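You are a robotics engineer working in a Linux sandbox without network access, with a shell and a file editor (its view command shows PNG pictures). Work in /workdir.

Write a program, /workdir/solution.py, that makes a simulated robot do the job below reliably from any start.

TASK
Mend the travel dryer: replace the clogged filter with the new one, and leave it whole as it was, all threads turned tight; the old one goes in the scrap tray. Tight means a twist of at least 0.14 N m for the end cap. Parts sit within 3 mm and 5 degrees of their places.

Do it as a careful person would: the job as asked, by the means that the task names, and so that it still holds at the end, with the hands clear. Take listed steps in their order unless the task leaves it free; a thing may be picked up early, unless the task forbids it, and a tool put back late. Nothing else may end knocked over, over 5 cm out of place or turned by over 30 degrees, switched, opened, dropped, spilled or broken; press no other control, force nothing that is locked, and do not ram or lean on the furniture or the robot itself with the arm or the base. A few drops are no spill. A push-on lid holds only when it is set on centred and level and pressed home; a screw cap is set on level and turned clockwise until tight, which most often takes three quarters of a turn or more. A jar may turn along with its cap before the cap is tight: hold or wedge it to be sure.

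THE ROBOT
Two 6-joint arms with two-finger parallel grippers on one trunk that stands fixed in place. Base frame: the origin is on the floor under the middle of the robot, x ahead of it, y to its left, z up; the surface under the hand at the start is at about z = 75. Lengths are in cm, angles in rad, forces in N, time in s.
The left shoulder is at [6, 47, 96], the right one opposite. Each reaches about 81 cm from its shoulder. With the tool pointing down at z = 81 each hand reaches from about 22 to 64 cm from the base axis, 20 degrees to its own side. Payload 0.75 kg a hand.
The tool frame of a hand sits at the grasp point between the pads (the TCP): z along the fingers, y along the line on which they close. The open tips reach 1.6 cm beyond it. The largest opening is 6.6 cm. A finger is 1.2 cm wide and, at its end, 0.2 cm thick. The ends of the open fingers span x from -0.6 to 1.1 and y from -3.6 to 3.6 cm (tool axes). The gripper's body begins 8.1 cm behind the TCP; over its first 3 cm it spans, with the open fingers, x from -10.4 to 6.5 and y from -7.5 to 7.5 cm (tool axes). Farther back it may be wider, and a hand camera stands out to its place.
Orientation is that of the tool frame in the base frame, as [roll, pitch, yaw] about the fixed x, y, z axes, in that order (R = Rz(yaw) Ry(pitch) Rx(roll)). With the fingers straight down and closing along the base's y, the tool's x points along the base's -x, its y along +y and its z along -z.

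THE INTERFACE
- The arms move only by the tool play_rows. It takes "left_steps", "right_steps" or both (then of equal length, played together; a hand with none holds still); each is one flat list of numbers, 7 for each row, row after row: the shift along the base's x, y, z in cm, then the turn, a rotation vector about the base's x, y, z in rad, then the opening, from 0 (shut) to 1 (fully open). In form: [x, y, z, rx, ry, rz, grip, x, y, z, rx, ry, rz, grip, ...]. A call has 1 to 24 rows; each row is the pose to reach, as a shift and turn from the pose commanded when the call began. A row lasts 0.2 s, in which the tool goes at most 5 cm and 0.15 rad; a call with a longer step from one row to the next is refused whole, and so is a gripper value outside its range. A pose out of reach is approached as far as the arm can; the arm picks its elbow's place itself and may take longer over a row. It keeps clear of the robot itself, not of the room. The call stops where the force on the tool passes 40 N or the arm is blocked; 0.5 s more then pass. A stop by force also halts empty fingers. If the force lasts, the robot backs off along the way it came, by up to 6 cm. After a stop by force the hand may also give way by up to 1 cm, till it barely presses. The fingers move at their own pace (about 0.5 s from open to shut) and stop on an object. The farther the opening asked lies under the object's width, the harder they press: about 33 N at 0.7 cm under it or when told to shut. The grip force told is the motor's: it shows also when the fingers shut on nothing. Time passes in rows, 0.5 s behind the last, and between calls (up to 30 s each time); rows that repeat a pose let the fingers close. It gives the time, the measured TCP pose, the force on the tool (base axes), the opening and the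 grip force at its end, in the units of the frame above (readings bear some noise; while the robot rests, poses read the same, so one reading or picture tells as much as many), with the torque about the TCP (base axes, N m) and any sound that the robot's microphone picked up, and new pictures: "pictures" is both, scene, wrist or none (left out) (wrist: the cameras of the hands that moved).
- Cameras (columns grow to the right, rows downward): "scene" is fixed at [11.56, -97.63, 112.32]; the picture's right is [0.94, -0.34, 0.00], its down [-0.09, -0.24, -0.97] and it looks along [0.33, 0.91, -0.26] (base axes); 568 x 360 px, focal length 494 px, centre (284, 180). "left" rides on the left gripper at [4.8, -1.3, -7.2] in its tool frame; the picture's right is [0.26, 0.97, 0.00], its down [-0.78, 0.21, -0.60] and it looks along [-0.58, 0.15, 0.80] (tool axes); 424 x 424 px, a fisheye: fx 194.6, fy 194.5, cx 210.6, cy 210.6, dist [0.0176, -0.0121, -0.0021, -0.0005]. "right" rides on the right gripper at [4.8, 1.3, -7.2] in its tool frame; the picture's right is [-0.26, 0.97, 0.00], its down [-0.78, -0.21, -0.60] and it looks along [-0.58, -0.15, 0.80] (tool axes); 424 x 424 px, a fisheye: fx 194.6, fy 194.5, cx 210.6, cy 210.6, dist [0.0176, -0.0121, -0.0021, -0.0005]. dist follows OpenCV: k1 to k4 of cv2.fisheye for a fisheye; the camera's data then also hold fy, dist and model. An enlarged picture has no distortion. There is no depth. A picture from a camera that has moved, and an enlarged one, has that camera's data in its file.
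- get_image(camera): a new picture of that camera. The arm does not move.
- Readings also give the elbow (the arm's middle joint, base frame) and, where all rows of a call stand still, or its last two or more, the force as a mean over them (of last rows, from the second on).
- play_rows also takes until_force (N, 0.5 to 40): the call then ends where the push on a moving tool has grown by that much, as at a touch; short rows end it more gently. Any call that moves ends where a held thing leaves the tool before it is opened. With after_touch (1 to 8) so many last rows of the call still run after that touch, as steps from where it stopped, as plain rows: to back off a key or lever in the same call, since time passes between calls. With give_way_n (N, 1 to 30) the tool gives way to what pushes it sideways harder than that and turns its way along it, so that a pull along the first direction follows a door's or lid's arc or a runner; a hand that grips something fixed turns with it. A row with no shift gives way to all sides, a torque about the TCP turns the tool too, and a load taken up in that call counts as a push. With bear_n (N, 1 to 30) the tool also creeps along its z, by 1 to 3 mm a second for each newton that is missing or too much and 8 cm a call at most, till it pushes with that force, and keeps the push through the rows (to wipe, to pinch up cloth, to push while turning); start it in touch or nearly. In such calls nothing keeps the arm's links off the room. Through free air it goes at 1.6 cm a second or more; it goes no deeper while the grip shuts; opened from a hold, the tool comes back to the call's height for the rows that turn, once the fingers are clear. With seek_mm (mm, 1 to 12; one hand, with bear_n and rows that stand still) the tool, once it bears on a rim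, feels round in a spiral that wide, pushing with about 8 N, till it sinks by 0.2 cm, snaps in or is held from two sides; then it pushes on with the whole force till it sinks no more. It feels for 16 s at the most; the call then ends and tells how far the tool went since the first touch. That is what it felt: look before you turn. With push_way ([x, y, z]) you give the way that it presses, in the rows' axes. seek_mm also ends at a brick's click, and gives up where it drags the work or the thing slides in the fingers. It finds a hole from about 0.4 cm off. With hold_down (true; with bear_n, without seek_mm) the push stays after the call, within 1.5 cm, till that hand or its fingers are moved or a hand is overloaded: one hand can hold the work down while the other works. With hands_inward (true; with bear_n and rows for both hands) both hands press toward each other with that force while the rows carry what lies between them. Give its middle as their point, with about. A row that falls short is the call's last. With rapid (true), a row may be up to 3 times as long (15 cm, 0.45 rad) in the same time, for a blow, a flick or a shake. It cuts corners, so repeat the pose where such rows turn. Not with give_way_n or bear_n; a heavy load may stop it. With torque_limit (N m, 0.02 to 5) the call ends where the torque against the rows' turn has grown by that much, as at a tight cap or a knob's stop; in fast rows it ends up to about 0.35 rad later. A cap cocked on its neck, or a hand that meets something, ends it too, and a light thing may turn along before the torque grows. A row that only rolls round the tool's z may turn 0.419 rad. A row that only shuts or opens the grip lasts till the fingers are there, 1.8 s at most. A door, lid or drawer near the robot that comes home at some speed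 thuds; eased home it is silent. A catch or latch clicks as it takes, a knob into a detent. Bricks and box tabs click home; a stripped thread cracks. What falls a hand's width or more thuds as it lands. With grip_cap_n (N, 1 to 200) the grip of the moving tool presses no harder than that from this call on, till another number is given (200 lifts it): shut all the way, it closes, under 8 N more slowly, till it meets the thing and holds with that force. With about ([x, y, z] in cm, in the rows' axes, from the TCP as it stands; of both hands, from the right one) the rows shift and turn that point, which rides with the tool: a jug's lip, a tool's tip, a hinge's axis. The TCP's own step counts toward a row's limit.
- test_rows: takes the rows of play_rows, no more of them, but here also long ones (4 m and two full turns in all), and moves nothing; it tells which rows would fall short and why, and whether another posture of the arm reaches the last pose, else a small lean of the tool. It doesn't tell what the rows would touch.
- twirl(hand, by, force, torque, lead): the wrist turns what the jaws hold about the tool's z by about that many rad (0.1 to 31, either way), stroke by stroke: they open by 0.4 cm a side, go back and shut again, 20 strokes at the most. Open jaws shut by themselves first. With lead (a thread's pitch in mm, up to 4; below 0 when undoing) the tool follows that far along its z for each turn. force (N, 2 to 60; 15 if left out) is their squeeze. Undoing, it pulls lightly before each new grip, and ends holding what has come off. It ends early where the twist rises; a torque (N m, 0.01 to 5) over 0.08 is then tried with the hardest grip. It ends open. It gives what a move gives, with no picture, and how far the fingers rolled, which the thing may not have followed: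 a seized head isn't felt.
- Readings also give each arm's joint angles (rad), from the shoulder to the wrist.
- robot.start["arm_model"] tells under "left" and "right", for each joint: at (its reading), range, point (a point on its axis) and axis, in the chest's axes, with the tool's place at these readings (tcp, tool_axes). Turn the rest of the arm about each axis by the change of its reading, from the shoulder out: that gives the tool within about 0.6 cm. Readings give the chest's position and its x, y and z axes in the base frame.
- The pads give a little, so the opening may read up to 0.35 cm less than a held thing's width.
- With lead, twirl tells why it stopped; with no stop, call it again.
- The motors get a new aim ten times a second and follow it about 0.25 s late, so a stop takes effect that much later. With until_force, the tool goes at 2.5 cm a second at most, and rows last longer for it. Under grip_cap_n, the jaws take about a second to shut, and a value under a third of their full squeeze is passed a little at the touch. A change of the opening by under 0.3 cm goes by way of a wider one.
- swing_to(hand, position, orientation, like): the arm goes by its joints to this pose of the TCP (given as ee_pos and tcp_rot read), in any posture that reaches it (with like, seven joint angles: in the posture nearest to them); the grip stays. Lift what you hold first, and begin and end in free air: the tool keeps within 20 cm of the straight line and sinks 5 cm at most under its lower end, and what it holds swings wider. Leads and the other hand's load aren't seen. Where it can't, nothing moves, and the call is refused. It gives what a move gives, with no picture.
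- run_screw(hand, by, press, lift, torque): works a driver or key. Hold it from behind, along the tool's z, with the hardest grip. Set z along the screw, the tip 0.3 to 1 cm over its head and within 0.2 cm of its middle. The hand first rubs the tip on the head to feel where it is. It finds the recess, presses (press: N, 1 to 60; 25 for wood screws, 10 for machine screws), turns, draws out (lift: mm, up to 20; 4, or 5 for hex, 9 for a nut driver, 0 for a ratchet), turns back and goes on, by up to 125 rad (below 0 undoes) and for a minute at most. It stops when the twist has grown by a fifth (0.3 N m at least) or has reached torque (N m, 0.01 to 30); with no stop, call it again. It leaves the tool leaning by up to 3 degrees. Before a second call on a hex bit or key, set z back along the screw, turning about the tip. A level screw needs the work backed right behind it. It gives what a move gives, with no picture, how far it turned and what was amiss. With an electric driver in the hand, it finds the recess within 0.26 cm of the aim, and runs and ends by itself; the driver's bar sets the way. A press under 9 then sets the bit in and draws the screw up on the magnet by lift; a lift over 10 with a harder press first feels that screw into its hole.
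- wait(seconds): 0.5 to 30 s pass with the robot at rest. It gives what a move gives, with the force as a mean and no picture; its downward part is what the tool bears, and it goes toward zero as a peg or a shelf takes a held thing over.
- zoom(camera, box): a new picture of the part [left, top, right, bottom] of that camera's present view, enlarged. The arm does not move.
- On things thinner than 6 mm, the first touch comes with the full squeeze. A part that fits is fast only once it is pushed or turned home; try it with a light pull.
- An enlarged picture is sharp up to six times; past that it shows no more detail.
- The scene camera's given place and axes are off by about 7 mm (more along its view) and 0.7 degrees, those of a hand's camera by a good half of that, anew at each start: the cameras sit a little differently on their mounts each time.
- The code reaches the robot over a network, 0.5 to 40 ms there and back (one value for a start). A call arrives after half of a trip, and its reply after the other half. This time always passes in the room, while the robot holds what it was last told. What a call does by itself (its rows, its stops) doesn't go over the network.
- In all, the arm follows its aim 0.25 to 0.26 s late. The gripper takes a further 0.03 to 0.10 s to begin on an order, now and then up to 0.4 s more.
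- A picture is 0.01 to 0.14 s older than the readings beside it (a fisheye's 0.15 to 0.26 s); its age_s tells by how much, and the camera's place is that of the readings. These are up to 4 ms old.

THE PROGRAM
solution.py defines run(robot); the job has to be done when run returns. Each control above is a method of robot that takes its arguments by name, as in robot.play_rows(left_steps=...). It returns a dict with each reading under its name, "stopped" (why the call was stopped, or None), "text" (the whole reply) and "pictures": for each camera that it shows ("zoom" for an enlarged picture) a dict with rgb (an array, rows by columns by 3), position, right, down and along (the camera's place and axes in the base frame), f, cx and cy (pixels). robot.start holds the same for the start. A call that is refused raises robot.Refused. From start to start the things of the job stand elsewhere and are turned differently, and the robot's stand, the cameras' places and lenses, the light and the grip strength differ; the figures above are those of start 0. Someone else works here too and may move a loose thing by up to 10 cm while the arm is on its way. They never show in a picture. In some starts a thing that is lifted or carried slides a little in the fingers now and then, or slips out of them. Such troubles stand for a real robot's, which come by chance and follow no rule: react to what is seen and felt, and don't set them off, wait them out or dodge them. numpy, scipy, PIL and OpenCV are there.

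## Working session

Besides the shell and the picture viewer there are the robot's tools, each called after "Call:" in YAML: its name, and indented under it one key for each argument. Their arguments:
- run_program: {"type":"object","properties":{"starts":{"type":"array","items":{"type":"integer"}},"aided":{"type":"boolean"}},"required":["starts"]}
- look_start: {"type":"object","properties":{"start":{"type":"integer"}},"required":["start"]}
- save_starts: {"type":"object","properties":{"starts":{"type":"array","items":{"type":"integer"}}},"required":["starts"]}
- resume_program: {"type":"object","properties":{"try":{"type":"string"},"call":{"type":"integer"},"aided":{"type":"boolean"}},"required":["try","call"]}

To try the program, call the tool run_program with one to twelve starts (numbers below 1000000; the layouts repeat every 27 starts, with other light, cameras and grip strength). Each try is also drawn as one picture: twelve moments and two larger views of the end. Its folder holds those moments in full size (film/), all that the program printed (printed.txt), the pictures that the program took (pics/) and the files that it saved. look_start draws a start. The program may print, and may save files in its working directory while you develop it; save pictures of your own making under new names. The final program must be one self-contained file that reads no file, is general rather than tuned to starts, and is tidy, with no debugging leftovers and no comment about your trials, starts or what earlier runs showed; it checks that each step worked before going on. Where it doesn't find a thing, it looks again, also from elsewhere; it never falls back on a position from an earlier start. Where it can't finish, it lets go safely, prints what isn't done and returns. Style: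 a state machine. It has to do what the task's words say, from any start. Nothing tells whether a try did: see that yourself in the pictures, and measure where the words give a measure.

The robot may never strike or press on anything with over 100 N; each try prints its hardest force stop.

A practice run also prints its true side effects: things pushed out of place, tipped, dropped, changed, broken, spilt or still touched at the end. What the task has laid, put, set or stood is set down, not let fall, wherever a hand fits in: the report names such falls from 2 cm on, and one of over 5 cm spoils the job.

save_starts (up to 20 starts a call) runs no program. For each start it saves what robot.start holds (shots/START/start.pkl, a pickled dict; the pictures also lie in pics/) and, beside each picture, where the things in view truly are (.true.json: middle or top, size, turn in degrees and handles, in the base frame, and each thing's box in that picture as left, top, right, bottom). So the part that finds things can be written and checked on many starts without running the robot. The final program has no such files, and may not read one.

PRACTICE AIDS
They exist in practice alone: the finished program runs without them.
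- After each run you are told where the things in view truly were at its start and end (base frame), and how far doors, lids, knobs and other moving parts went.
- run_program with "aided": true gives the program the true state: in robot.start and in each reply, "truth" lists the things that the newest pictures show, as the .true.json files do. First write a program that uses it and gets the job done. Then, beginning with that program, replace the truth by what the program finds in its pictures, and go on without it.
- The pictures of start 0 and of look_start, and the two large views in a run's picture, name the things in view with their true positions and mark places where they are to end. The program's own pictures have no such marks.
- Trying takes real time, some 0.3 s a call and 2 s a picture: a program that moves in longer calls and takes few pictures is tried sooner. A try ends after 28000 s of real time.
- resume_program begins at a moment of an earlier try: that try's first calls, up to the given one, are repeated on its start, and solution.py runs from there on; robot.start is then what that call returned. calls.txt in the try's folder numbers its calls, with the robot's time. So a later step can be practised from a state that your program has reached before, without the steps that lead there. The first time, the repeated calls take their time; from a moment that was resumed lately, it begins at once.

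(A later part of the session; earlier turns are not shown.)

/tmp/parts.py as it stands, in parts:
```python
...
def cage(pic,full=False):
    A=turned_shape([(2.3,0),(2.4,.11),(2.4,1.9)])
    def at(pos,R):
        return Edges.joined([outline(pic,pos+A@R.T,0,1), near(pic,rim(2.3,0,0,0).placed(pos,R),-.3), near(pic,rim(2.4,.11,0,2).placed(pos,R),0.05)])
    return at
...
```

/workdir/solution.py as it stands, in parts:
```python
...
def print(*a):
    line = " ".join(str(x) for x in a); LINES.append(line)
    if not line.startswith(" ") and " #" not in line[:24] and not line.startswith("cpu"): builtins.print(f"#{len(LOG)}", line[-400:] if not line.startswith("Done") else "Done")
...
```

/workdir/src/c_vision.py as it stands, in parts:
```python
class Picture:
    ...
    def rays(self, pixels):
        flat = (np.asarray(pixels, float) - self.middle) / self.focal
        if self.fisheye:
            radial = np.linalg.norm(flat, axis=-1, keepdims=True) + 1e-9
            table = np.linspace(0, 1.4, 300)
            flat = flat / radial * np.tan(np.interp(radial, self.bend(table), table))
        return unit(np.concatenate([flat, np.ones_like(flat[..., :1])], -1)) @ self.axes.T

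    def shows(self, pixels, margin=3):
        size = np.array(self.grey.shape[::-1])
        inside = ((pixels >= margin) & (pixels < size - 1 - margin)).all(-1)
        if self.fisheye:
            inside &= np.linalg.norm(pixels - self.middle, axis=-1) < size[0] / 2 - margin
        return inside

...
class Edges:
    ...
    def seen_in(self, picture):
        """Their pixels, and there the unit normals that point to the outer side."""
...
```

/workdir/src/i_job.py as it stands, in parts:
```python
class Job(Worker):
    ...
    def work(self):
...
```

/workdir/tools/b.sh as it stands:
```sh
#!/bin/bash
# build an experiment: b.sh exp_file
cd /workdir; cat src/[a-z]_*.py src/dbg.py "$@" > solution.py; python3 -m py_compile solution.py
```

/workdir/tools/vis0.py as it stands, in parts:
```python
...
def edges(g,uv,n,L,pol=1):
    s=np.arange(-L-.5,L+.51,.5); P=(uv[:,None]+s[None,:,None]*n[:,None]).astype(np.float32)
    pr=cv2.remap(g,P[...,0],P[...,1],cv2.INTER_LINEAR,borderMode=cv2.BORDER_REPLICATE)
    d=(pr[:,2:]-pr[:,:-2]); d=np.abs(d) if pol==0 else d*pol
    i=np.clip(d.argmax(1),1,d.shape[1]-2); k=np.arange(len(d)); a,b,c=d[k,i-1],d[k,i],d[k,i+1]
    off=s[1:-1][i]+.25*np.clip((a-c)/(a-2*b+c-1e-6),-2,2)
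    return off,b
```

```bash
cd /workdir; tools/b.sh && echo built; cat src/c_vision.py src/d_things.py
```

```text
built
class Picture:
    """A picture with its lens and the camera's place and axes in a chosen frame."""

    def __init__(self, data, place=None, axes=None):
        self.data = data
        self.place = np.array(data["position"]) if place is None else place
        self.axes = np.column_stack([data["right"], data["down"], data["along"]]) if axes is None else axes
        self.rgb = np.asarray(data["rgb"], np.float32)
        self.grey = cv2.GaussianBlur(self.rgb.mean(2), (0, 0), 0.8)
        self.focal = np.array([data["f"], data.get("fy", data["f"])])
        self.middle = np.array([data["cx"], data["cy"]]) - 0.5
        self.fisheye = data.get("model") == "fisheye"

    def tinted(self, colour):
        """The same view, bright where it is teal or red and dark elsewhere."""
        red, green, blue = np.moveaxis(cv2.GaussianBlur(self.rgb, (0, 0), 0.8), 2, 0)
        cool = np.maximum(green, blue)
        tint = (np.minimum(green, blue) - red) / (cool + 8) if colour == "teal" else (red - cool) / (red + 8)
        picture = copy.copy(self)
        picture.grey = (40 + 200 * np.clip(tint, 0, 1)).astype(np.float32)
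        return picture

    def bend(self, angle):
        return angle * np.polyval([*self.data["dist"][::-1], 1.0], angle * angle)

    def project(self, points):
        local = (points - self.place) @ self.axes
        if self.fisheye:
            radial = np.hypot(local[..., 0], local[..., 1]) + 1e-9
            scale = self.bend(np.minimum(np.arctan2(radial, local[..., 2]), 1.5)) / radial
        else:
            scale = 1 / np.maximum(local[..., 2], 1e-3)
        return local[..., :2] * scale[..., None] * self.focal + self.middle

    def rays(self, pixels):
        flat = (np.asarray(pixels, float) - self.middle) / self.focal
        if self.fisheye:
            radial = np.linalg.norm(flat, axis=-1, keepdims=True) + 1e-9
            table = np.linspace(0, 1.4, 300)
            flat = flat / radial * np.tan(np.interp(radial, self.bend(table), table))
        return unit(np.concatenate([flat, np.ones_like(flat[..., :1])], -1)) @ self.axes.T

    def shows(self, pixels, margin=3):
        size = np.array(self.grey.shape[::-1])
        inside = ((pixels >= margin) & (pixels < size - 1 - margin)).all(-1)
        if self.fisheye:
            inside &= np.linalg.norm(pixels - self.middle, axis=-1) < size[0] / 2 - margin
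        return inside

    def sample(self, pixels, layer=None):
        layer = self.grey if layer is None else layer
        grid = np.ascontiguousarray(pixels, np.float32).reshape(-1, pixels.shape[-2], 2)
        values = cv2.remap(layer, grid, None, cv2.INTER_LINEAR, borderMode=cv2.BORDER_REPLICATE)
        return values.reshape(pixels.shape[:-1] + layer.shape[2:])


class Edges:
    """Points on a thing's edges: their direction, their outer side, and whether that side
    is brighter (+1), darker (-1) or either (0)."""

    def __init__(self, points, along, outward, sign, group=0):
        self.points, self.along, self.outward = np.broadcast_arrays(points, along, outward)
        self.sign = np.broadcast_to(sign, len(self.points))
        self.group = np.broadcast_to(group, len(self.points))

    def fields(self):
        return self.points, self.along, self.outward, self.sign, self.group

    @staticmethod
    def joined(parts):
        return Edges(*(np.concatenate(field) for field in zip(*(part.fields() for part in parts))))

    def only(self, keep):
        return Edges(*(field[keep] for field in self.fields()))

    def placed(self, position, rotation):
        return Edges(position + self.points @ rotation.T, self.along @ rotation.T,
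                     self.outward @ rotation.T, self.sign, self.group)

    def seen_in(self, picture):
        """Their pixels, and there the unit normals that point to the outer side."""
        pixels = picture.project(self.points)
        along = unit(picture.project(self.points + 0.01 * self.along) - pixels)
        normals = np.column_stack([along[:, 1], -along[:, 0]])
        outward = picture.project(self.points + 0.01 * self.outward) - pixels
        return pixels, normals * np.where((normals * outward).sum(1) < 0, -1, 1)[:, None]


def contrast(outer, inner, sign):
    step = (outer - inner) / (outer + inner + 30.0)
    return np.where(sign == 0, np.abs(step), step * sign)


def best_shifts(picture, edges, shifts, spacing, count):
    """A few distinct shifts, out of many, that lay the edges best on those in the picture."""
    edges = edges.only(slice(None, None, max(1, len(edges.sign) // 130)))
    pixels, normals = edges.seen_in(picture)
    width = max(1.0, spacing * picture.focal[0] / norm(edges.points.mean(0) - picture.place))
    layer = cv2.GaussianBlur(picture.grey, (0, 0), 0.45 * width)
    scores = []
    for batch in np.array_split(shifts, 1 + len(shifts) // 2000):
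        moved = picture.project(edges.points + batch[:, None])
        steps = contrast(picture.sample(moved + 0.8 * width * normals, layer),
                         picture.sample(moved - 0.8 * width * normals, layer), edges.sign)
        scores.append((np.tanh(steps / 0.05) * picture.shows(moved)).mean(1))
    scores, sight = np.concatenate(scores), unit(edges.points.mean(0) - picture.place)
    for _ in range(count):
        best = shifts[scores.argmax()]
        yield best
        way = shifts - best
        scores[np.linalg.norm(way - 0.8 * np.outer(way @ sight, sight), axis=1) < 1.2 * spacing] = -1


def find_steps(picture, pixels, normals, sign, reach):
    """Along each normal: the distance to the clearest edge within reach, and its contrast."""
    span = np.arange(-reach - 1.5, reach + 1.51, 0.5)
    profile = picture.sample(pixels[:, None] + span[:, None] * normals[:, None])
    slope = profile[:, 4:] - profile[:, :-4]
    slope = np.where(sign[:, None] == 0, np.abs(slope), slope * sign[:, None])
    span, rows = span[2:-2], np.arange(len(pixels))
    peak = (slope[:, 1:-1] >= slope[:, :-2]) & (slope[:, 1:-1] > slope[:, 2:])
    merit = np.where(peak, slope[:, 1:-1] * (1 - 0.5 * (span[1:-1] / reach) ** 2), 0)
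    best = merit.argmax(1) + 1
    before, top, after = (slope[rows, best + k] for k in (-1, 0, 1))
    offset = span[best] + 0.25 * np.clip((before - after) / np.minimum(before - 2 * top + after, -1e-6), -2, 2)
    strength = np.where(merit.max(1) > 0, top / (2 * profile[rows, best + 2] + 30.0), 0)
    return offset, strength * picture.shows(pixels)


class Fit:
    """A pose fitted to a picture's edges, with the share of them that agree."""

    def __init__(self, position, rotation, share=0.0, shares=(), merit=0.0):
        self.position, self.rotation = position, rotation
        self.share, self.shares, self.merit = share, dict(shares), merit

    @property
    def axis(self):
        return self.rotation[:, 2]

    @property
    def lean(self):
        return degrees_between(self.axis, UP)


def fit_edges(picture, edges_at, start, turned, shift, reach, trust, clear=0.06):
    """Refines a pose, beginning at a shift from it. edges_at(position, rotation) gives the edges in
    sight; trust is how far the pose may be off: three lengths and three angles about its own axes;
    clear is the contrast from which on an edge counts fully."""
    position, rotation = start + shift, turned
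    scale = picture.focal[0] / norm(position - picture.place)
    prior = 1 / np.asarray(trust, float) ** 2
    for shrink in (1, 0.8, 0.6, 0.4, 0.3, 0, 0):
        span = max(2.0, round(reach * scale * shrink))
        edges = edges_at(position, rotation)
        if len(edges.sign) < 12:
            return Fit(position, rotation)
        pixels, normals = edges.seen_in(picture)
        offset, strength = find_steps(picture, pixels, normals, edges.sign, span)
        arms = edges.points - position
        motions = [*turned.T[:, None], *(np.cross(axis, arms) for axis in turned.T)]
        jacobian = np.column_stack([((picture.project(edges.points + 1e-3 * motion) - pixels) * normals).sum(1)
                                    for motion in motions]) / 1e-3
        drift = np.r_[(position - start) @ turned, turn_vector(rotation @ turned.T) @ turned]
        step = np.zeros(6)
        for softness in (0.6, 0.3, 0.2, 0.2):
            miss = offset - jacobian @ step
            weight = np.clip(strength / clear, 0, 1) ** 2 / (1 + (miss / (softness * span)) ** 2) ** 2 / 0.5 ** 2
            hessian = jacobian.T @ (jacobian * weight[:, None]) + np.diag(prior)
            step = np.linalg.solve(hessian, jacobian.T @ (weight * offset) - prior * drift)
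        position, rotation = position + turned @ step[:3], turn(turned @ step[3:]) @ rotation
    miss = offset - jacobian @ step
    agree = (np.abs(miss) < 0.9) & (strength > clear / 4)
    shares = {int(group): float(agree[edges.group == group].mean()) for group in np.unique(edges.group)}
    merit = np.mean(np.tanh(strength / clear) / (1 + (miss / 0.7) ** 2))
    return Fit(position, rotation, float(agree.mean()), shares, float(merit))


def shift_grid(picture, position, across, deep, spacing):
    """Shifts that fill a cylinder about the line of sight."""
    sight = turn(swing(UP, position - picture.place))
    ticks = np.arange(-math.ceil(across / spacing), math.ceil(across / spacing) + 1) * spacing
    depths = np.arange(-math.ceil(deep / spacing / 3), math.ceil(deep / spacing / 3) + 1) * spacing * 3
    grid = np.stack(np.meshgrid(ticks, ticks, depths), -1).reshape(-1, 3)
    return grid[np.hypot(grid[:, 0], grid[:, 1]) <= across + spacing / 2] @ sight.T


def rim(radius, depth, sign, group=0, count=72):
    """A circle about a round part's axis, so far under its top."""
    angles = (np.arange(count) + 0.37) * 2 * math.pi / count
    outward = np.column_stack([np.cos(angles), np.sin(angles), np.zeros(count)])
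    return Edges(radius * outward - depth * UP, np.cross(UP, outward), outward, sign, group)


def hull_seen(picture, corners):
    """A frame that looks at a convex body, and the corners on its outline in their order."""
    sight = turn(swing(UP, corners.mean(0) - picture.place))
    local = (corners - picture.place) @ sight
    flat = (local[:, :2] / np.maximum(local[:, 2:], 0.2)).astype(np.float32)
    order = cv2.convexHull(flat, returnPoints=False)[:, 0]
    return sight, corners[order], flat[order]


def outline(picture, corners, sign, group=0, count=90):
    """Edges spread evenly along the outline of the convex body with these corners."""
    _, first, flat = hull_seen(picture, corners)
    sides = np.roll(first, -1, 0) - first
    ends = np.r_[0, np.cumsum(np.linalg.norm(np.roll(flat, -1, 0) - flat, axis=1))]
    way = np.interp((np.arange(count) + 0.5) / count * ends[-1], ends, np.arange(len(ends)))
    side = way.astype(int)
    points = first[side] + sides[side] * (way - side)[:, None]
    return Edges(points, unit(sides[side]), unit(points - corners.mean(0)), sign, group)


def overlaps(picture, points, corners, margin=0.004):
    """Which points appear within the outline of the convex body with these corners."""
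    sight, _, flat = hull_seen(picture, corners)
    local = (points - picture.place) @ sight
    sides = unit(np.roll(flat, -1, 0) - flat)
    to = (local[:, :2] / np.maximum(local[:, 2:], 1e-3))[:, None] - flat
    return (sides[:, 0] * to[..., 1] - sides[:, 1] * to[..., 0] > -margin).all(1)


def turned_shape(profile, count=60):
    """Corners of a round body with these radii at these depths under its top."""
    return np.vstack([rim(radius, depth, 0, count=count).points for radius, depth in profile])


def level_grid(middle, extent, per_cm):
    ticks = np.arange(-round(extent * per_cm), round(extent * per_cm) + 1) / per_cm
    return np.stack(np.meshgrid(ticks + middle[0], ticks + middle[1], [middle[2]]), -1)[:, :, 0]


def find_circles(picture, middle, extent, radius, count=4):
    """Middles of the clearest level circles of this radius near a point, with their clearness."""
    per_cm = min(12.0, 0.8 * picture.focal[0] / (picture.place[2] - middle[2]))
    grid = level_grid(middle, extent + radius + 0.5, per_cm)
    pixels = picture.project(grid)
    blur = max(0.1, 0.4 * picture.focal[0] / norm(middle - picture.place) / per_cm)
    flat = np.log(picture.sample(pixels, cv2.GaussianBlur(picture.grey, (0, 0), blur)) + 15)
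    slope = (cv2.Sobel(flat, -1, 1, 0) + 1j * cv2.Sobel(flat, -1, 0, 1)) * picture.shows(pixels) / 8
    grain = slope ** 2 / (np.abs(slope) ** 2 + 0.012 ** 2)
    ticks = np.arange(-int(1.2 * radius * per_cm) - 2, int(1.2 * radius * per_cm) + 3)
    spokes = ticks[None, :] + 1j * ticks[:, None] + 1e-6
    scores = []
    for size in (0.94, 1.0, 1.06):
        ring = np.exp(-0.5 * ((np.abs(spokes) - size * radius * per_cm) / 0.7) ** 2)
        kernel = ring / ring.sum() * (spokes / np.abs(spokes)) ** 2
        scores.append(sum(cv2.filter2D(np.float32(part(grain)), -1, np.float32(part(kernel)),
                                       borderType=cv2.BORDER_CONSTANT) for part in (np.real, np.imag)))
    score = np.max(scores, 0) * (np.linalg.norm(grid - middle, axis=-1) <= extent)
    found = []
    for _ in range(count):
        best = np.unravel_index(score.argmax(), score.shape)
        found.append((grid[best], float(score[best])))
        score[np.linalg.norm(grid - grid[best], axis=-1) < 0.6 * radius] = -1
    return found


def facing(picture, edges, least):
    """The edges whose outer side is turned toward the camera."""
    return edges.only((unit(picture.place - edges.points) * edges.outward).sum(1) > least)


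def uncovered(picture, edges, *bodies):
    for corners in bodies:
        edges = edges.only(~overlaps(picture, edges.points, corners))
    return edges


class Thing:
    """Something to be seen. Its corners and edges are given about its own origin and axes.
    It counts as seen where the share `sure` of its edges is found. Edges that a first fit has
    missed are sought again within each of its `reaches`, and with the thing tipped by its `tips`."""

    sure, clear = 0.5, 0.06
    reaches = tips = ()
    colour = None
    corners = None

    def corners_at(self, position, rotation=LEVEL):
        return position + self.corners @ rotation.T

    def edges(self, picture, position, rotation):
        raise NotImplementedError


class Part(Thing):
    """A round part, with its origin in the middle of its top.

    seat: how far its top lies over the dryer's neck when it is in place.
    entry: how far its foot is over the neck where its close fit begins.
    bite: how far the fingertips reach down its side.
    aim: how well the fingers must be centred on it.  circle: the radius of its clearest rim.
    """

    aim, entry, sure = 0.2, 0.0, 0.6

    def __init__(self, name, radius, height, chamfer, seat, bite):
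        self.name, self.radius, self.circle, self.height = name, radius, radius - chamfer / 2, height
        self.seat, self.bite = seat, bite
        self.corners = turned_shape([(radius - chamfer, 0), (radius, chamfer), (radius, height)])


class Filter(Part):
    """A pleated drum between two discs; the foot of one that stands in the neck is hidden."""

    TOP = turned_shape([(1.98, 0), (2.1, 0.12), (2.1, 0.4)])

    def __init__(self, name, steps=(0.12, 2.6, 2.88)):
        super().__init__(name, 2.1, 3.0, 0.12, seat=1.6, bite=1.25)
        self.steps = Edges.joined([rim(2.1, depth, 0, 2 + group, 96) for group, depth in enumerate(steps)])

    def edges(self, picture, position, rotation):
        return Edges.joined([outline(picture, position + self.TOP @ rotation.T, 0),
                             facing(picture, rim(1.98, 0, 0, 1, 30).placed(position, rotation), -0.3),
                             facing(picture, self.steps.placed(position, rotation), 0.05)])


class Cage(Part):
    entry, clear = 1.6, 0.04
    tips = (0.04, -0.04, 0.08, -0.08, 0.12, -0.12)

    def __init__(self):
        super().__init__("mesh cage", 2.4, 1.9, 0.1, seat=1.9, bite=1.45)

    def edges(self, picture, position, rotation):
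        return Edges.joined([outline(picture, self.corners_at(position, rotation), 0),
                             facing(picture, rim(2.3, 0, 0, 1).placed(position, rotation), -0.3),
                             facing(picture, rim(2.4, 0.11, 0, 2).placed(position, rotation), 0.05)])


class Cap(Part):
    aim = 0.13
    SLOTS = Edges.joined([rim(radius + side * 0.105, 0, side, count=60)
                          for radius in (0.814, 1.267, 1.72, 2.174) for side in (-1, 1)])

    def __init__(self):
        super().__init__("end cap", 2.95, 3.4, 0.25, seat=2.4, bite=2.4)

    def edges(self, picture, position, rotation):
        return self.SLOTS.placed(position, rotation)


class Ring(Thing):
    """A plain circle, with the sign of its edge."""

    seat, sure = 0.0, 0.6

    def __init__(self, name, circle, sign):
        self.name, self.circle, self.sign = name, circle, sign
        self.corners = turned_shape([(circle + 0.83, 0)])

    def edges(self, picture, position, rotation):
        return rim(self.circle, 0, self.sign).placed(position, rotation)


class Collar(Thing):
    """The line under the neck at which the teal body begins."""

    name, colour = "dryer's neck", "teal"
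    corners = turned_shape([(3.2, 0), (3.2, 4)], 24)

    def __init__(self, count):
        self.count = count

    def edges(self, picture, position, rotation):
        arc = facing(picture, rim(3.03, 1.4, 1, 2, self.count).placed(position, rotation), 0.03)
        return Edges(arc.points, arc.along, -rotation[:, 2], arc.sign, arc.group)


def handle_shape(depth):
    angles = np.linspace(0, 2 * math.pi, 32, endpoint=False)
    section = np.column_stack([np.cos(angles), np.sin(angles)])
    section /= (np.abs(section) ** 2.6).sum(1, keepdims=True) ** (1 / 2.6)
    return np.vstack([np.column_stack([np.full(32, out), section * size - [0, depth]])
                      for out, size in ((2.6, [1.46, 1.9]), (13.1, [1.53, 1.86]), (13.6, [1.03, 1.36]))])


class Dryer(Thing):
    """The teal body, with its origin on top of the neck and its x along the handle."""

    name, colour, height, sure = "dryer", "teal", 16.8, 0.45
    reaches = (2.5, 1.5, 0.6)
    HANDLE_DEPTH = 4.75
    HANDLE = handle_shape(HANDLE_DEPTH)
    BARREL = turned_shape([(2.97, 1.45), (3.1, 3.0), (3.1, 6.5), (2.8, 9.0), (2.5, 11.8)], 40)
    TOP = turned_shape([(2.95, -2.4), (3.0, 1.45)], 24)
    corners = np.vstack([HANDLE, BARREL])

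    def edges(self, picture, position, rotation):
        handle, barrel, top = (position + body @ rotation.T for body in (self.HANDLE, self.BARREL, self.TOP))
        return Edges.joined([uncovered(picture, outline(picture, handle, -1, 0, 70), barrel, top),
                             uncovered(picture, outline(picture, barrel, -1, 1, 70), handle, top),
                             uncovered(picture, Collar(40).edges(picture, position, rotation), handle)])

    def guesses(self, picture, count=3):
        """The places and turns that lay its body best on what is teal in the picture."""
        teal = cv2.GaussianBlur(np.float32(picture.tinted("teal").grey > 85), (0, 0), 1.5)
        places = level_grid([34, 5, TABLE + self.height], 32, 1.0).reshape(-1, 3)
        places = places[(places[:, 0] > 15) & (places[:, 0] < 52)]
        toward = unit((picture.place - places) * [1, 1, 0])

        def teal_at(*points):
            pixels = picture.project(np.stack(points, 1))
            return (picture.sample(pixels, teal) * picture.shows(pixels)).sum(1)

        barrel = teal_at(*(places + 2.2 * toward - depth * UP for depth in (3, 6, 9))) - 2 * teal_at(places)
        places, barrel = places[barrel > -0.5], barrel[barrel > -0.5]
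        yaws = np.radians(np.arange(0, 360, 8))
        inside = np.array([[out, 0, -self.HANDLE_DEPTH] for out in (4.3, 8.5, 10, 11.5, 12.7)])
        outside = np.array([[out, side, -self.HANDLE_DEPTH]
                            for out, side in ((9, 3.2), (9, -3.2), (12, 3.2), (12, -3.2), (15.5, 0))])
        scores = np.column_stack([barrel + teal_at(*(places + point for point in inside @ turn(UP * yaw).T))
                                  - teal_at(*(places + point for point in outside @ turn(UP * yaw).T)) for yaw in yaws])
        for _ in range(count):
            place, yaw = np.unravel_index(scores.argmax(), scores.shape)
            if scores[place, yaw] > 3.5:
                yield places[place], yaws[yaw]
            scores[np.linalg.norm(places - places[place], axis=1) < 4] = 0


class Tray(Thing):
    """The red tray, with its origin in the middle of its floor and its x along its length."""

    name, colour, height = "scrap tray", "red", 0.4
    corners = np.vstack([rim(1.2, depth, 0, count=24).points + [x * (5.3 - inset), y * (3.8 - inset), 0]
                         for x in (-1, 1) for y in (-1, 1) for depth, inset in ((-2.4, 0), (0.4, 0.4))])

    def edges(self, picture, position, rotation):
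        return outline(picture, self.corners_at(position, rotation), -1)

    def guesses(self, picture):
        """The poses of red patches of its size."""
        grid = level_grid([35, -18, TABLE + 1.8], 32, 4)
        pixels = picture.project(grid)
        red = (picture.sample(pixels, picture.tinted("red").grey) > 110) & picture.shows(pixels) & (grid[..., 0] < 62)
        count, labels = cv2.connectedComponents(np.uint8(red))
        for label in range(1, count):
            middle, (length, width), angle = cv2.minAreaRect(np.float32(grid[labels == label][:, :2]))
            if 70 < length * width < 260:
                yield at_height(middle, TABLE + self.height), turn(UP * math.radians(angle + 90 * (width > length)))


CAP, CAGE, OLD_FILTER, NEW_FILTER = Cap(), Cage(), Filter("clogged filter"), Filter("new filter")
SEATED_FILTER = Filter("filter in the neck", steps=(0.12,))
BORE, COLLAR, DRYER, TRAY = Ring("empty neck", 2.17, 1), Collar(180), Dryer(), Tray()


def measure(picture, thing, position, rotation, across, trust, covers=(), deep=None):
    """Fits a thing that lies within `across` of a pose, and within `deep` along the line of
    sight; `covers` are bodies that may hide it."""
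    picture = picture.tinted(thing.colour) if thing.colour else picture

    def edges_at(position, rotation):
        edges = uncovered(picture, thing.edges(picture, position, rotation), *covers)
        return edges.only(picture.shows(picture.project(edges.points)))

    def better(best, *start):
        return max(best, fit_edges(picture, edges_at, *start, trust, thing.clear), key=lambda fit: fit.merit)

    spacing = max(0.06, across / 9)
    edges, best = edges_at(position, rotation), Fit(position, rotation)
    if len(edges.sign) < 12:
        return best
    shifts = shift_grid(picture, position, across, across if deep is None else deep, spacing)
    for tried, shift in enumerate(best_shifts(picture, edges, shifts, spacing, 16)):
        best = better(best, position, rotation, shift, max(0.15, 1.5 * spacing))
        if tried >= 3 and best.share > 0.75:
            break
    for reach in thing.reaches:
        best = better(best, best.position, best.rotation, np.zeros(3), reach)
    first, sideways = best, unit(np.cross(best.axis, best.position - picture.place))
    for tip in thing.tips if 0.3 < first.share < 0.8 else ():
        tipped = turn(tip * sideways) @ first.rotation
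        best = better(best, first.position, tipped, (tipped[:, 2] - first.axis) * thing.height / 2, 0.08)
    return best
```

Call:
run_program:
  starts: [411219,216613,564400]

```text
start 411219: the program ran to its end; ended at 450 s after 285 calls; force stops 0; side effects: none; picture: runs/053_start411219/film.png
truly, at the start (base frame, cm): cordless travel dryer middle [33.3, 10.9, 83.4], turned -145.0 degrees; new filter middle [36.3, 34.1, 76.5], turned -113.0 degrees; end cap middle [36.5, 13.1, 92.5], turned -145.0 degrees; scrap tray top [46.0, -10.0, 75.4], turned -68.0 degrees; scrap tray middle [46.0, -10.0, 76.4], turned -68.0 degrees; old toothbrush middle [56.0, 6.5, 75.8], turned -10.0 degrees; brush-cleaning rake middle [55.1, 13.0, 75.7], turned 10.0 degrees
truly, at the end (base frame, cm): cordless travel dryer middle [32.8, 11.3, 83.4], turned -143.0 degrees; end cap middle [35.9, 13.7, 92.5], turned 12.0 degrees; sponge middle [55.0, 30.0, 76.6]; scrap tray middle [46.0, -10.0, 76.4], turned -68.0 degrees; brush-cleaning rake middle [55.1, 13.0, 75.7], turned 10.0 degrees; hair dryer plug middle [57.8, 52.5, 79.1], turned -90.0 degrees
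truly, parts that move: spray bottle trigger turns from 0 (shut) to 20 (open) degrees: -0 at the start, -0 to -0 on the way, -0 at the end; top left table drawer slides from 0 (shut) to 344 (open) mm: 0 at the start, 0 to 0 on the way, 0 at the end; hair dryer switch slides from 0 (shut) to 24 (open) mm: -0 at the start, -0 to -0 on the way, -0 at the end
#285 Done

start 216613: the program ran to its end; ended at 440 s after 276 calls; force stops 0; side effects: none; picture: runs/053_start216613/film.png
truly, at the start (base frame, cm): cordless travel dryer middle [36.4, 7.9, 83.4], turned -93.0 degrees; new filter middle [41.4, 24.6, 76.5], turned -98.0 degrees; end cap middle [36.6, 11.7, 92.5], turned -93.0 degrees; scrap tray top [41.1, -17.7, 75.4], turned -61.0 degrees; scrap tray middle [41.1, -17.7, 76.4], turned -61.0 degrees; sponge middle [55.0, 30.0, 76.6]; brush-cleaning rake middle [55.1, 13.0, 75.7], turned 10.0 degrees; old toothbrush middle [56.0, 6.5, 75.8], turned -10.0 degrees; lilac hairbrush middle [60.6, 21.0, 76.4], turned 3.0 degrees
truly, at the end (base frame, cm): cordless travel dryer middle [35.8, 8.4, 83.4], turned -91.0 degrees; end cap middle [35.8, 12.3, 92.5], turned 20.0 degrees; clogged filter middle [41.8, -17.7, 76.9], turned -147.0 degrees; scrap tray top [41.1, -17.7, 75.4], turned -61.0 degrees; scrap tray middle [41.1, -17.7, 76.4], turned -61.0 degrees; sponge middle [55.0, 30.0, 76.6]; brush-cleaning rake middle [55.1, 13.0, 75.7], turned 10.0 degrees; hair dryer plug middle [57.8, 52.5, 79.1], turned -90.0 degrees
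truly, parts that move: spray bottle trigger turns from 0 (shut) to 20 (open) degrees: -0 at the start, -0 to -0 on the way, -0 at the end; centre table drawer slides from 0 (shut) to 344 (open) mm: 0 at the start, 0 to 0 on the way, 0 at the end; top right table drawer slides from 0 (shut) to 344 (open) mm: 0 at the start, 0 to 0 on the way, 0 at the end; hair dryer switch slides from 0 (shut) to 24 (open) mm: -0 at the start, -0 to -0 on the way, -0 at the end
#276 Done

start 564400: the program ran to its end; ended at 445 s after 284 calls; force stops 0; side effects: none; picture: runs/053_start564400/film.png
truly, at the start (base frame, cm): cordless travel dryer middle [36.4, 7.9, 83.4], turned -93.0 degrees; new filter middle [41.4, 24.6, 76.5], turned -98.0 degrees; end cap middle [36.6, 11.8, 92.5], turned -93.0 degrees; scrap tray top [41.1, -17.7, 75.4], turned -61.0 degrees; scrap tray middle [41.1, -17.7, 76.4], turned -61.0 degrees; sponge middle [55.0, 30.0, 76.6]; brush-cleaning rake middle [55.1, 13.0, 75.7], turned 10.0 degrees; old toothbrush middle [56.0, 6.5, 75.8], turned -10.0 degrees; lilac hairbrush middle [60.6, 21.0, 76.4], turned 3.0 degrees
truly, at the end (base frame, cm): cordless travel dryer middle [35.3, 8.6, 83.4], turned -93.0 degrees; end cap middle [35.5, 12.5, 92.5], turned -18.0 degrees; clogged filter middle [41.5, -17.5, 76.9], turned -72.0 degrees; scrap tray top [41.1, -17.7, 75.4], turned -61.0 degrees; scrap tray middle [41.1, -17.7, 76.4], turned -61.0 degrees; sponge middle [55.0, 30.0, 76.6]; brush-cleaning rake middle [55.1, 13.0, 75.7], turned 10.0 degrees; hair dryer plug middle [57.8, 52.5, 79.1], turned -90.0 degrees
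truly, parts that move: spray bottle trigger turns from 0 (shut) to 20 (open) degrees: -0 at the start, -0 to -0 on the way, -0 at the end; hair dryer switch slides from 0 (shut) to 24 (open) mm: -0 at the start, -0 to -0 on the way, -0 at the end
#284 Done
```

View /workdir/runs/053_start411219/film.png

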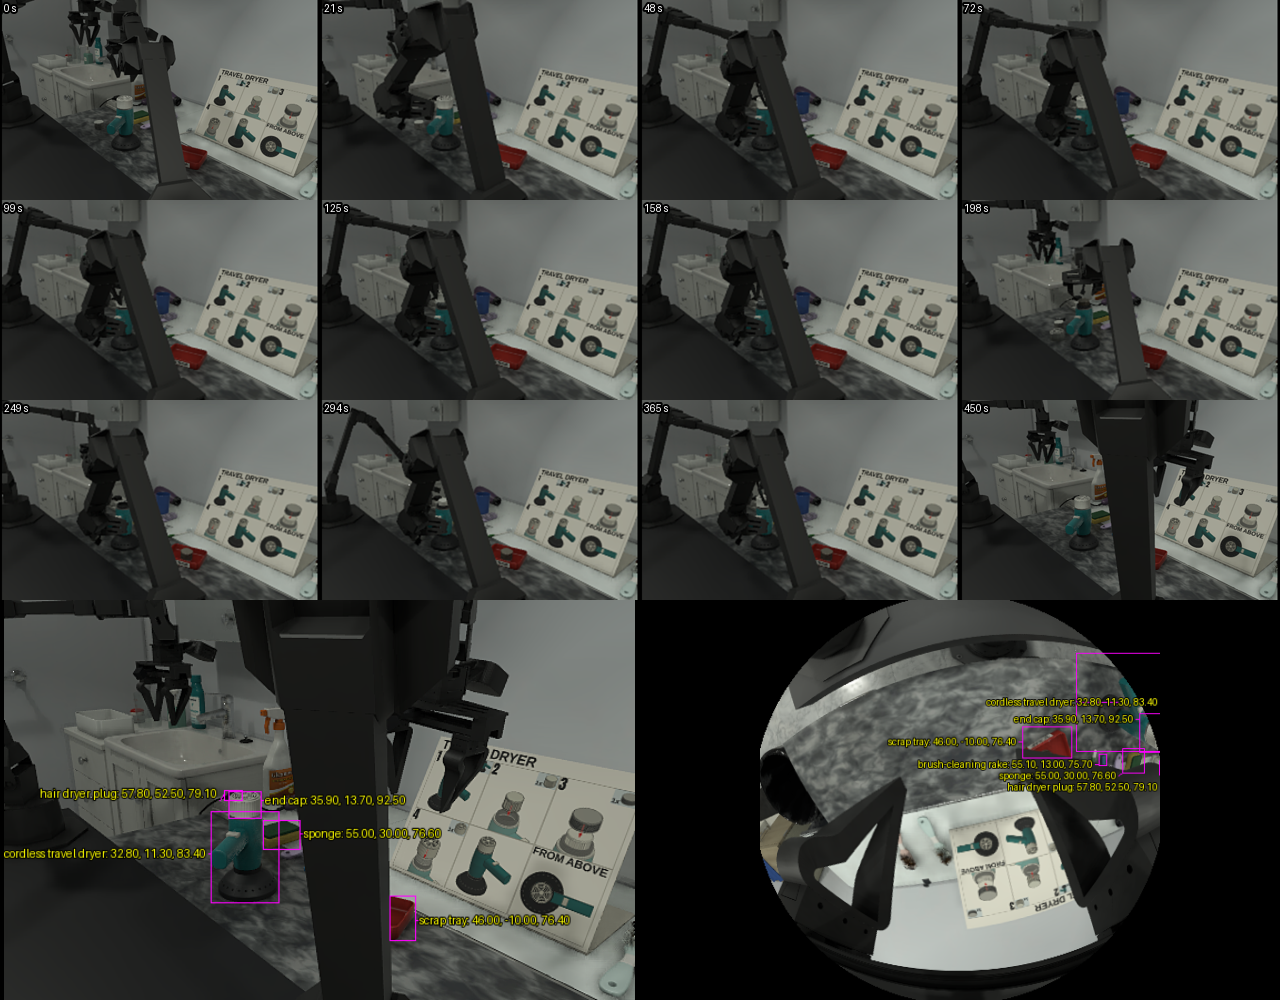

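```bash
cd /workdir; python3 tools/clasps.py 053 | tail -30; python3 tools/digest.py 053 | tail -30
```

```text
('left', 'end cap', 'dryer') 15 xy 50/90/max [0.08 0.13 0.15] too low (+) [-0.18 -0.16  0.02  0.15  0.15] looks [0 0 1 7 6 1]
('left', 'end cap', 'table') 3 xy 50/90/max [0.07 0.14 0.16] too low (+) [0.02 0.02 0.03 0.12 0.13] looks [0 0 0 3]
('left', 'mesh cage', 'dryer') 3 xy 50/90/max [0.13 0.13 0.13] too low (+) [-0.18 -0.14  0.18  0.19  0.19] looks [0 0 1 1 1]
('left', 'mesh cage', 'table') 3 xy 50/90/max [0.11 0.16 0.18] too low (+) [-0.06 -0.05 -0.03  0.06  0.07] looks [0 0 2 1]
('left', 'new filter', 'table') 3 xy 50/90/max [0.06 0.15 0.18] too low (+) [-0.12 -0.11 -0.02  0.09  0.1 ] looks [0 0 0 2 1]
('right', 'filter in the neck', 'dryer') 3 xy 50/90/max [0.1  0.17 0.19] too low (+) [0.04 0.05 0.1  0.17 0.18] looks [0 0 2 1]
053_start216613 twist [0.02, 0.31, 0.52] offs 10 takes 5 holds 2 Fmax 15 loadfail 0 cpu 22 calls 276 []
      dryed=[0.58, 0.72] filtn=[0.67, 0.7] cape=[0.83, 0.83] cagem=[0.77, 0.78] trays=[0.86, 0.97] neckf=[0.76, 0.81] filtc=[0.84, 0.95] necke=[0.88, 0.99] neckd=[0.96, 0.96]
053_start411219 twist [-0.04, 0.32, 0.35, 0.34, 0.32, 0.31, 0.28, 0.33, 0.31, 0.33, 0.55] offs 10 takes 5 holds 2 Fmax 15 loadfail 0 cpu 18 calls 285 []
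      dryed=[0.72, 0.75] filtn=[0.78, 0.81] cape=[0.82, 0.82] cagem=[0.81, 0.82] trays=[0.72, 0.75] neckf=[0.81, 0.84] filtc=[0.9, 0.91] necke=[0.93, 0.94] neckd=[0.63, 0.64]
053_start564400 twist [0.07, 0.34, 0.84] offs 12 takes 5 holds 2 Fmax 11 loadfail 0 cpu 21 calls 284 []
      dryed=[0.63, 0.69] filtn=[0.7, 0.76] cape=[0.81, 0.81] cagem=[0.7, 0.75] trays=[0.77, 0.85] neckf=[0.81, 0.83] filtc=[0.82, 0.9] necke=[0.87, 0.96] neckd=[0.89, 0.96]
```

```bash
cd /workdir; cp -r src /tmp/src_053; cat > tools/final.py <<'EOF'
import glob, re, ast, collections
parts = [open(f).read().strip("\n") for f in sorted(glob.glob("/workdir/src/[a-z]_*.py"))]
text = "\n\n\n".join(parts) + "\n"
open("/workdir/solution.py", "w").write(text)
tree = ast.parse(text)
defined = collections.Counter(); used = collections.Counter()
for n in ast.walk(tree):
    if isinstance(n, (ast.FunctionDef, ast.ClassDef)): defined[n.name] += 1
    elif isinstance(n, ast.Name): (used if isinstance(n.ctx, ast.Load) else defined)[n.id] += 1
    elif isinstance(n, ast.Attribute): (used if isinstance(n.ctx, ast.Load) else defined)[n.attr] += 1
    elif isinstance(n, ast.arg): defined[n.arg] += 1
print("unused:", sorted(k for k in defined if not used[k] and not k.startswith("_")))
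for f in ast.walk(tree):
    if isinstance(f, ast.FunctionDef):
        loads = {n.id for n in ast.walk(f) if isinstance(n, ast.Name) and isinstance(n.ctx, ast.Load)}
        stores = {n.id for n in ast.walk(f) if isinstance(n, ast.Name) and isinstance(n.ctx, ast.Store)} | {a.arg for a in f.args.args}
        idle = sorted(stores - loads - {"_", "self"})
        if idle: print("  idle in", f.name, idle)
print(len(text.split("\n")), "lines; longest", max(map(len, text.split("\n"))), "; prints", text.count("print("), "; comments", len(re.findall(r"#", text)))
EOF
python3 tools/final.py; head -20 solution.py
```

```text
unused: ['rays', 'run']
  idle in best_shifts ['pixels']
  idle in edges ['picture', 'position', 'rotation']
  idle in edges ['picture']
  idle in edges ['picture']
1638 lines; longest 120 ; prints 3 ; comments 0
import copy
import math

import cv2
import numpy as np
from scipy.spatial.transform import Rotation

UP = np.array([0.0, 0.0, 1.0])
TOOL_DOWN = np.diag([-1.0, 1.0, -1.0])
LEVEL = np.eye(3)
FULL_OPENING = 6.62
TABLE = 75.0


class Trouble(Exception):
    """A step did not work and cannot be put right."""


def turn(vector):
    return Rotation.from_rotvec(vector).as_matrix()
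```

```bash
cd /workdir; grep -l "rays" tools/*.py src/*.py; python3 - <<'EOF'
import re
p='src/c_vision.py'; s=open(p).read()
a=s.index("    def rays(self, pixels):"); b=s.index("    def shows(self")
s=s[:a]+s[b:]
s=s.replace("""    pixels, normals = edges.seen_in(picture)
    width =""","""    _, normals = edges.seen_in(picture)
    width =""")
open(p,'w').write(s)
p='src/a_geom.py'; s=open(p).read()
s='''"""Replaces the clogged filter of the travel dryer.

The dryer stands on its nozzle. The right hand steadies it by the handle while the left one takes off the
end cap and the mesh cage. The right hand sets the clogged filter in the scrap tray; the left one puts in
the new filter, puts the cage and the cap back and turns the cap tight. Things are found by fitting their
edges to the pictures of the hands' cameras. Lengths are in cm, angles in rad.
"""

'''+s
s=s.replace('"""A step did not work and cannot be put right."""','"""A step did not work."""')
open(p,'w').write(s)
EOF
python3 tools/final.py; python3 -c "import solution; print(solution.run)"
```

```text
src/c_vision.py
unused: ['run']
  idle in edges ['picture', 'position', 'rotation']
  idle in edges ['picture']
  idle in edges ['picture']
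1638 lines; longest 120 ; prints 3 ; comments 0
<function run at 0x7f5f77fc20c0>
```

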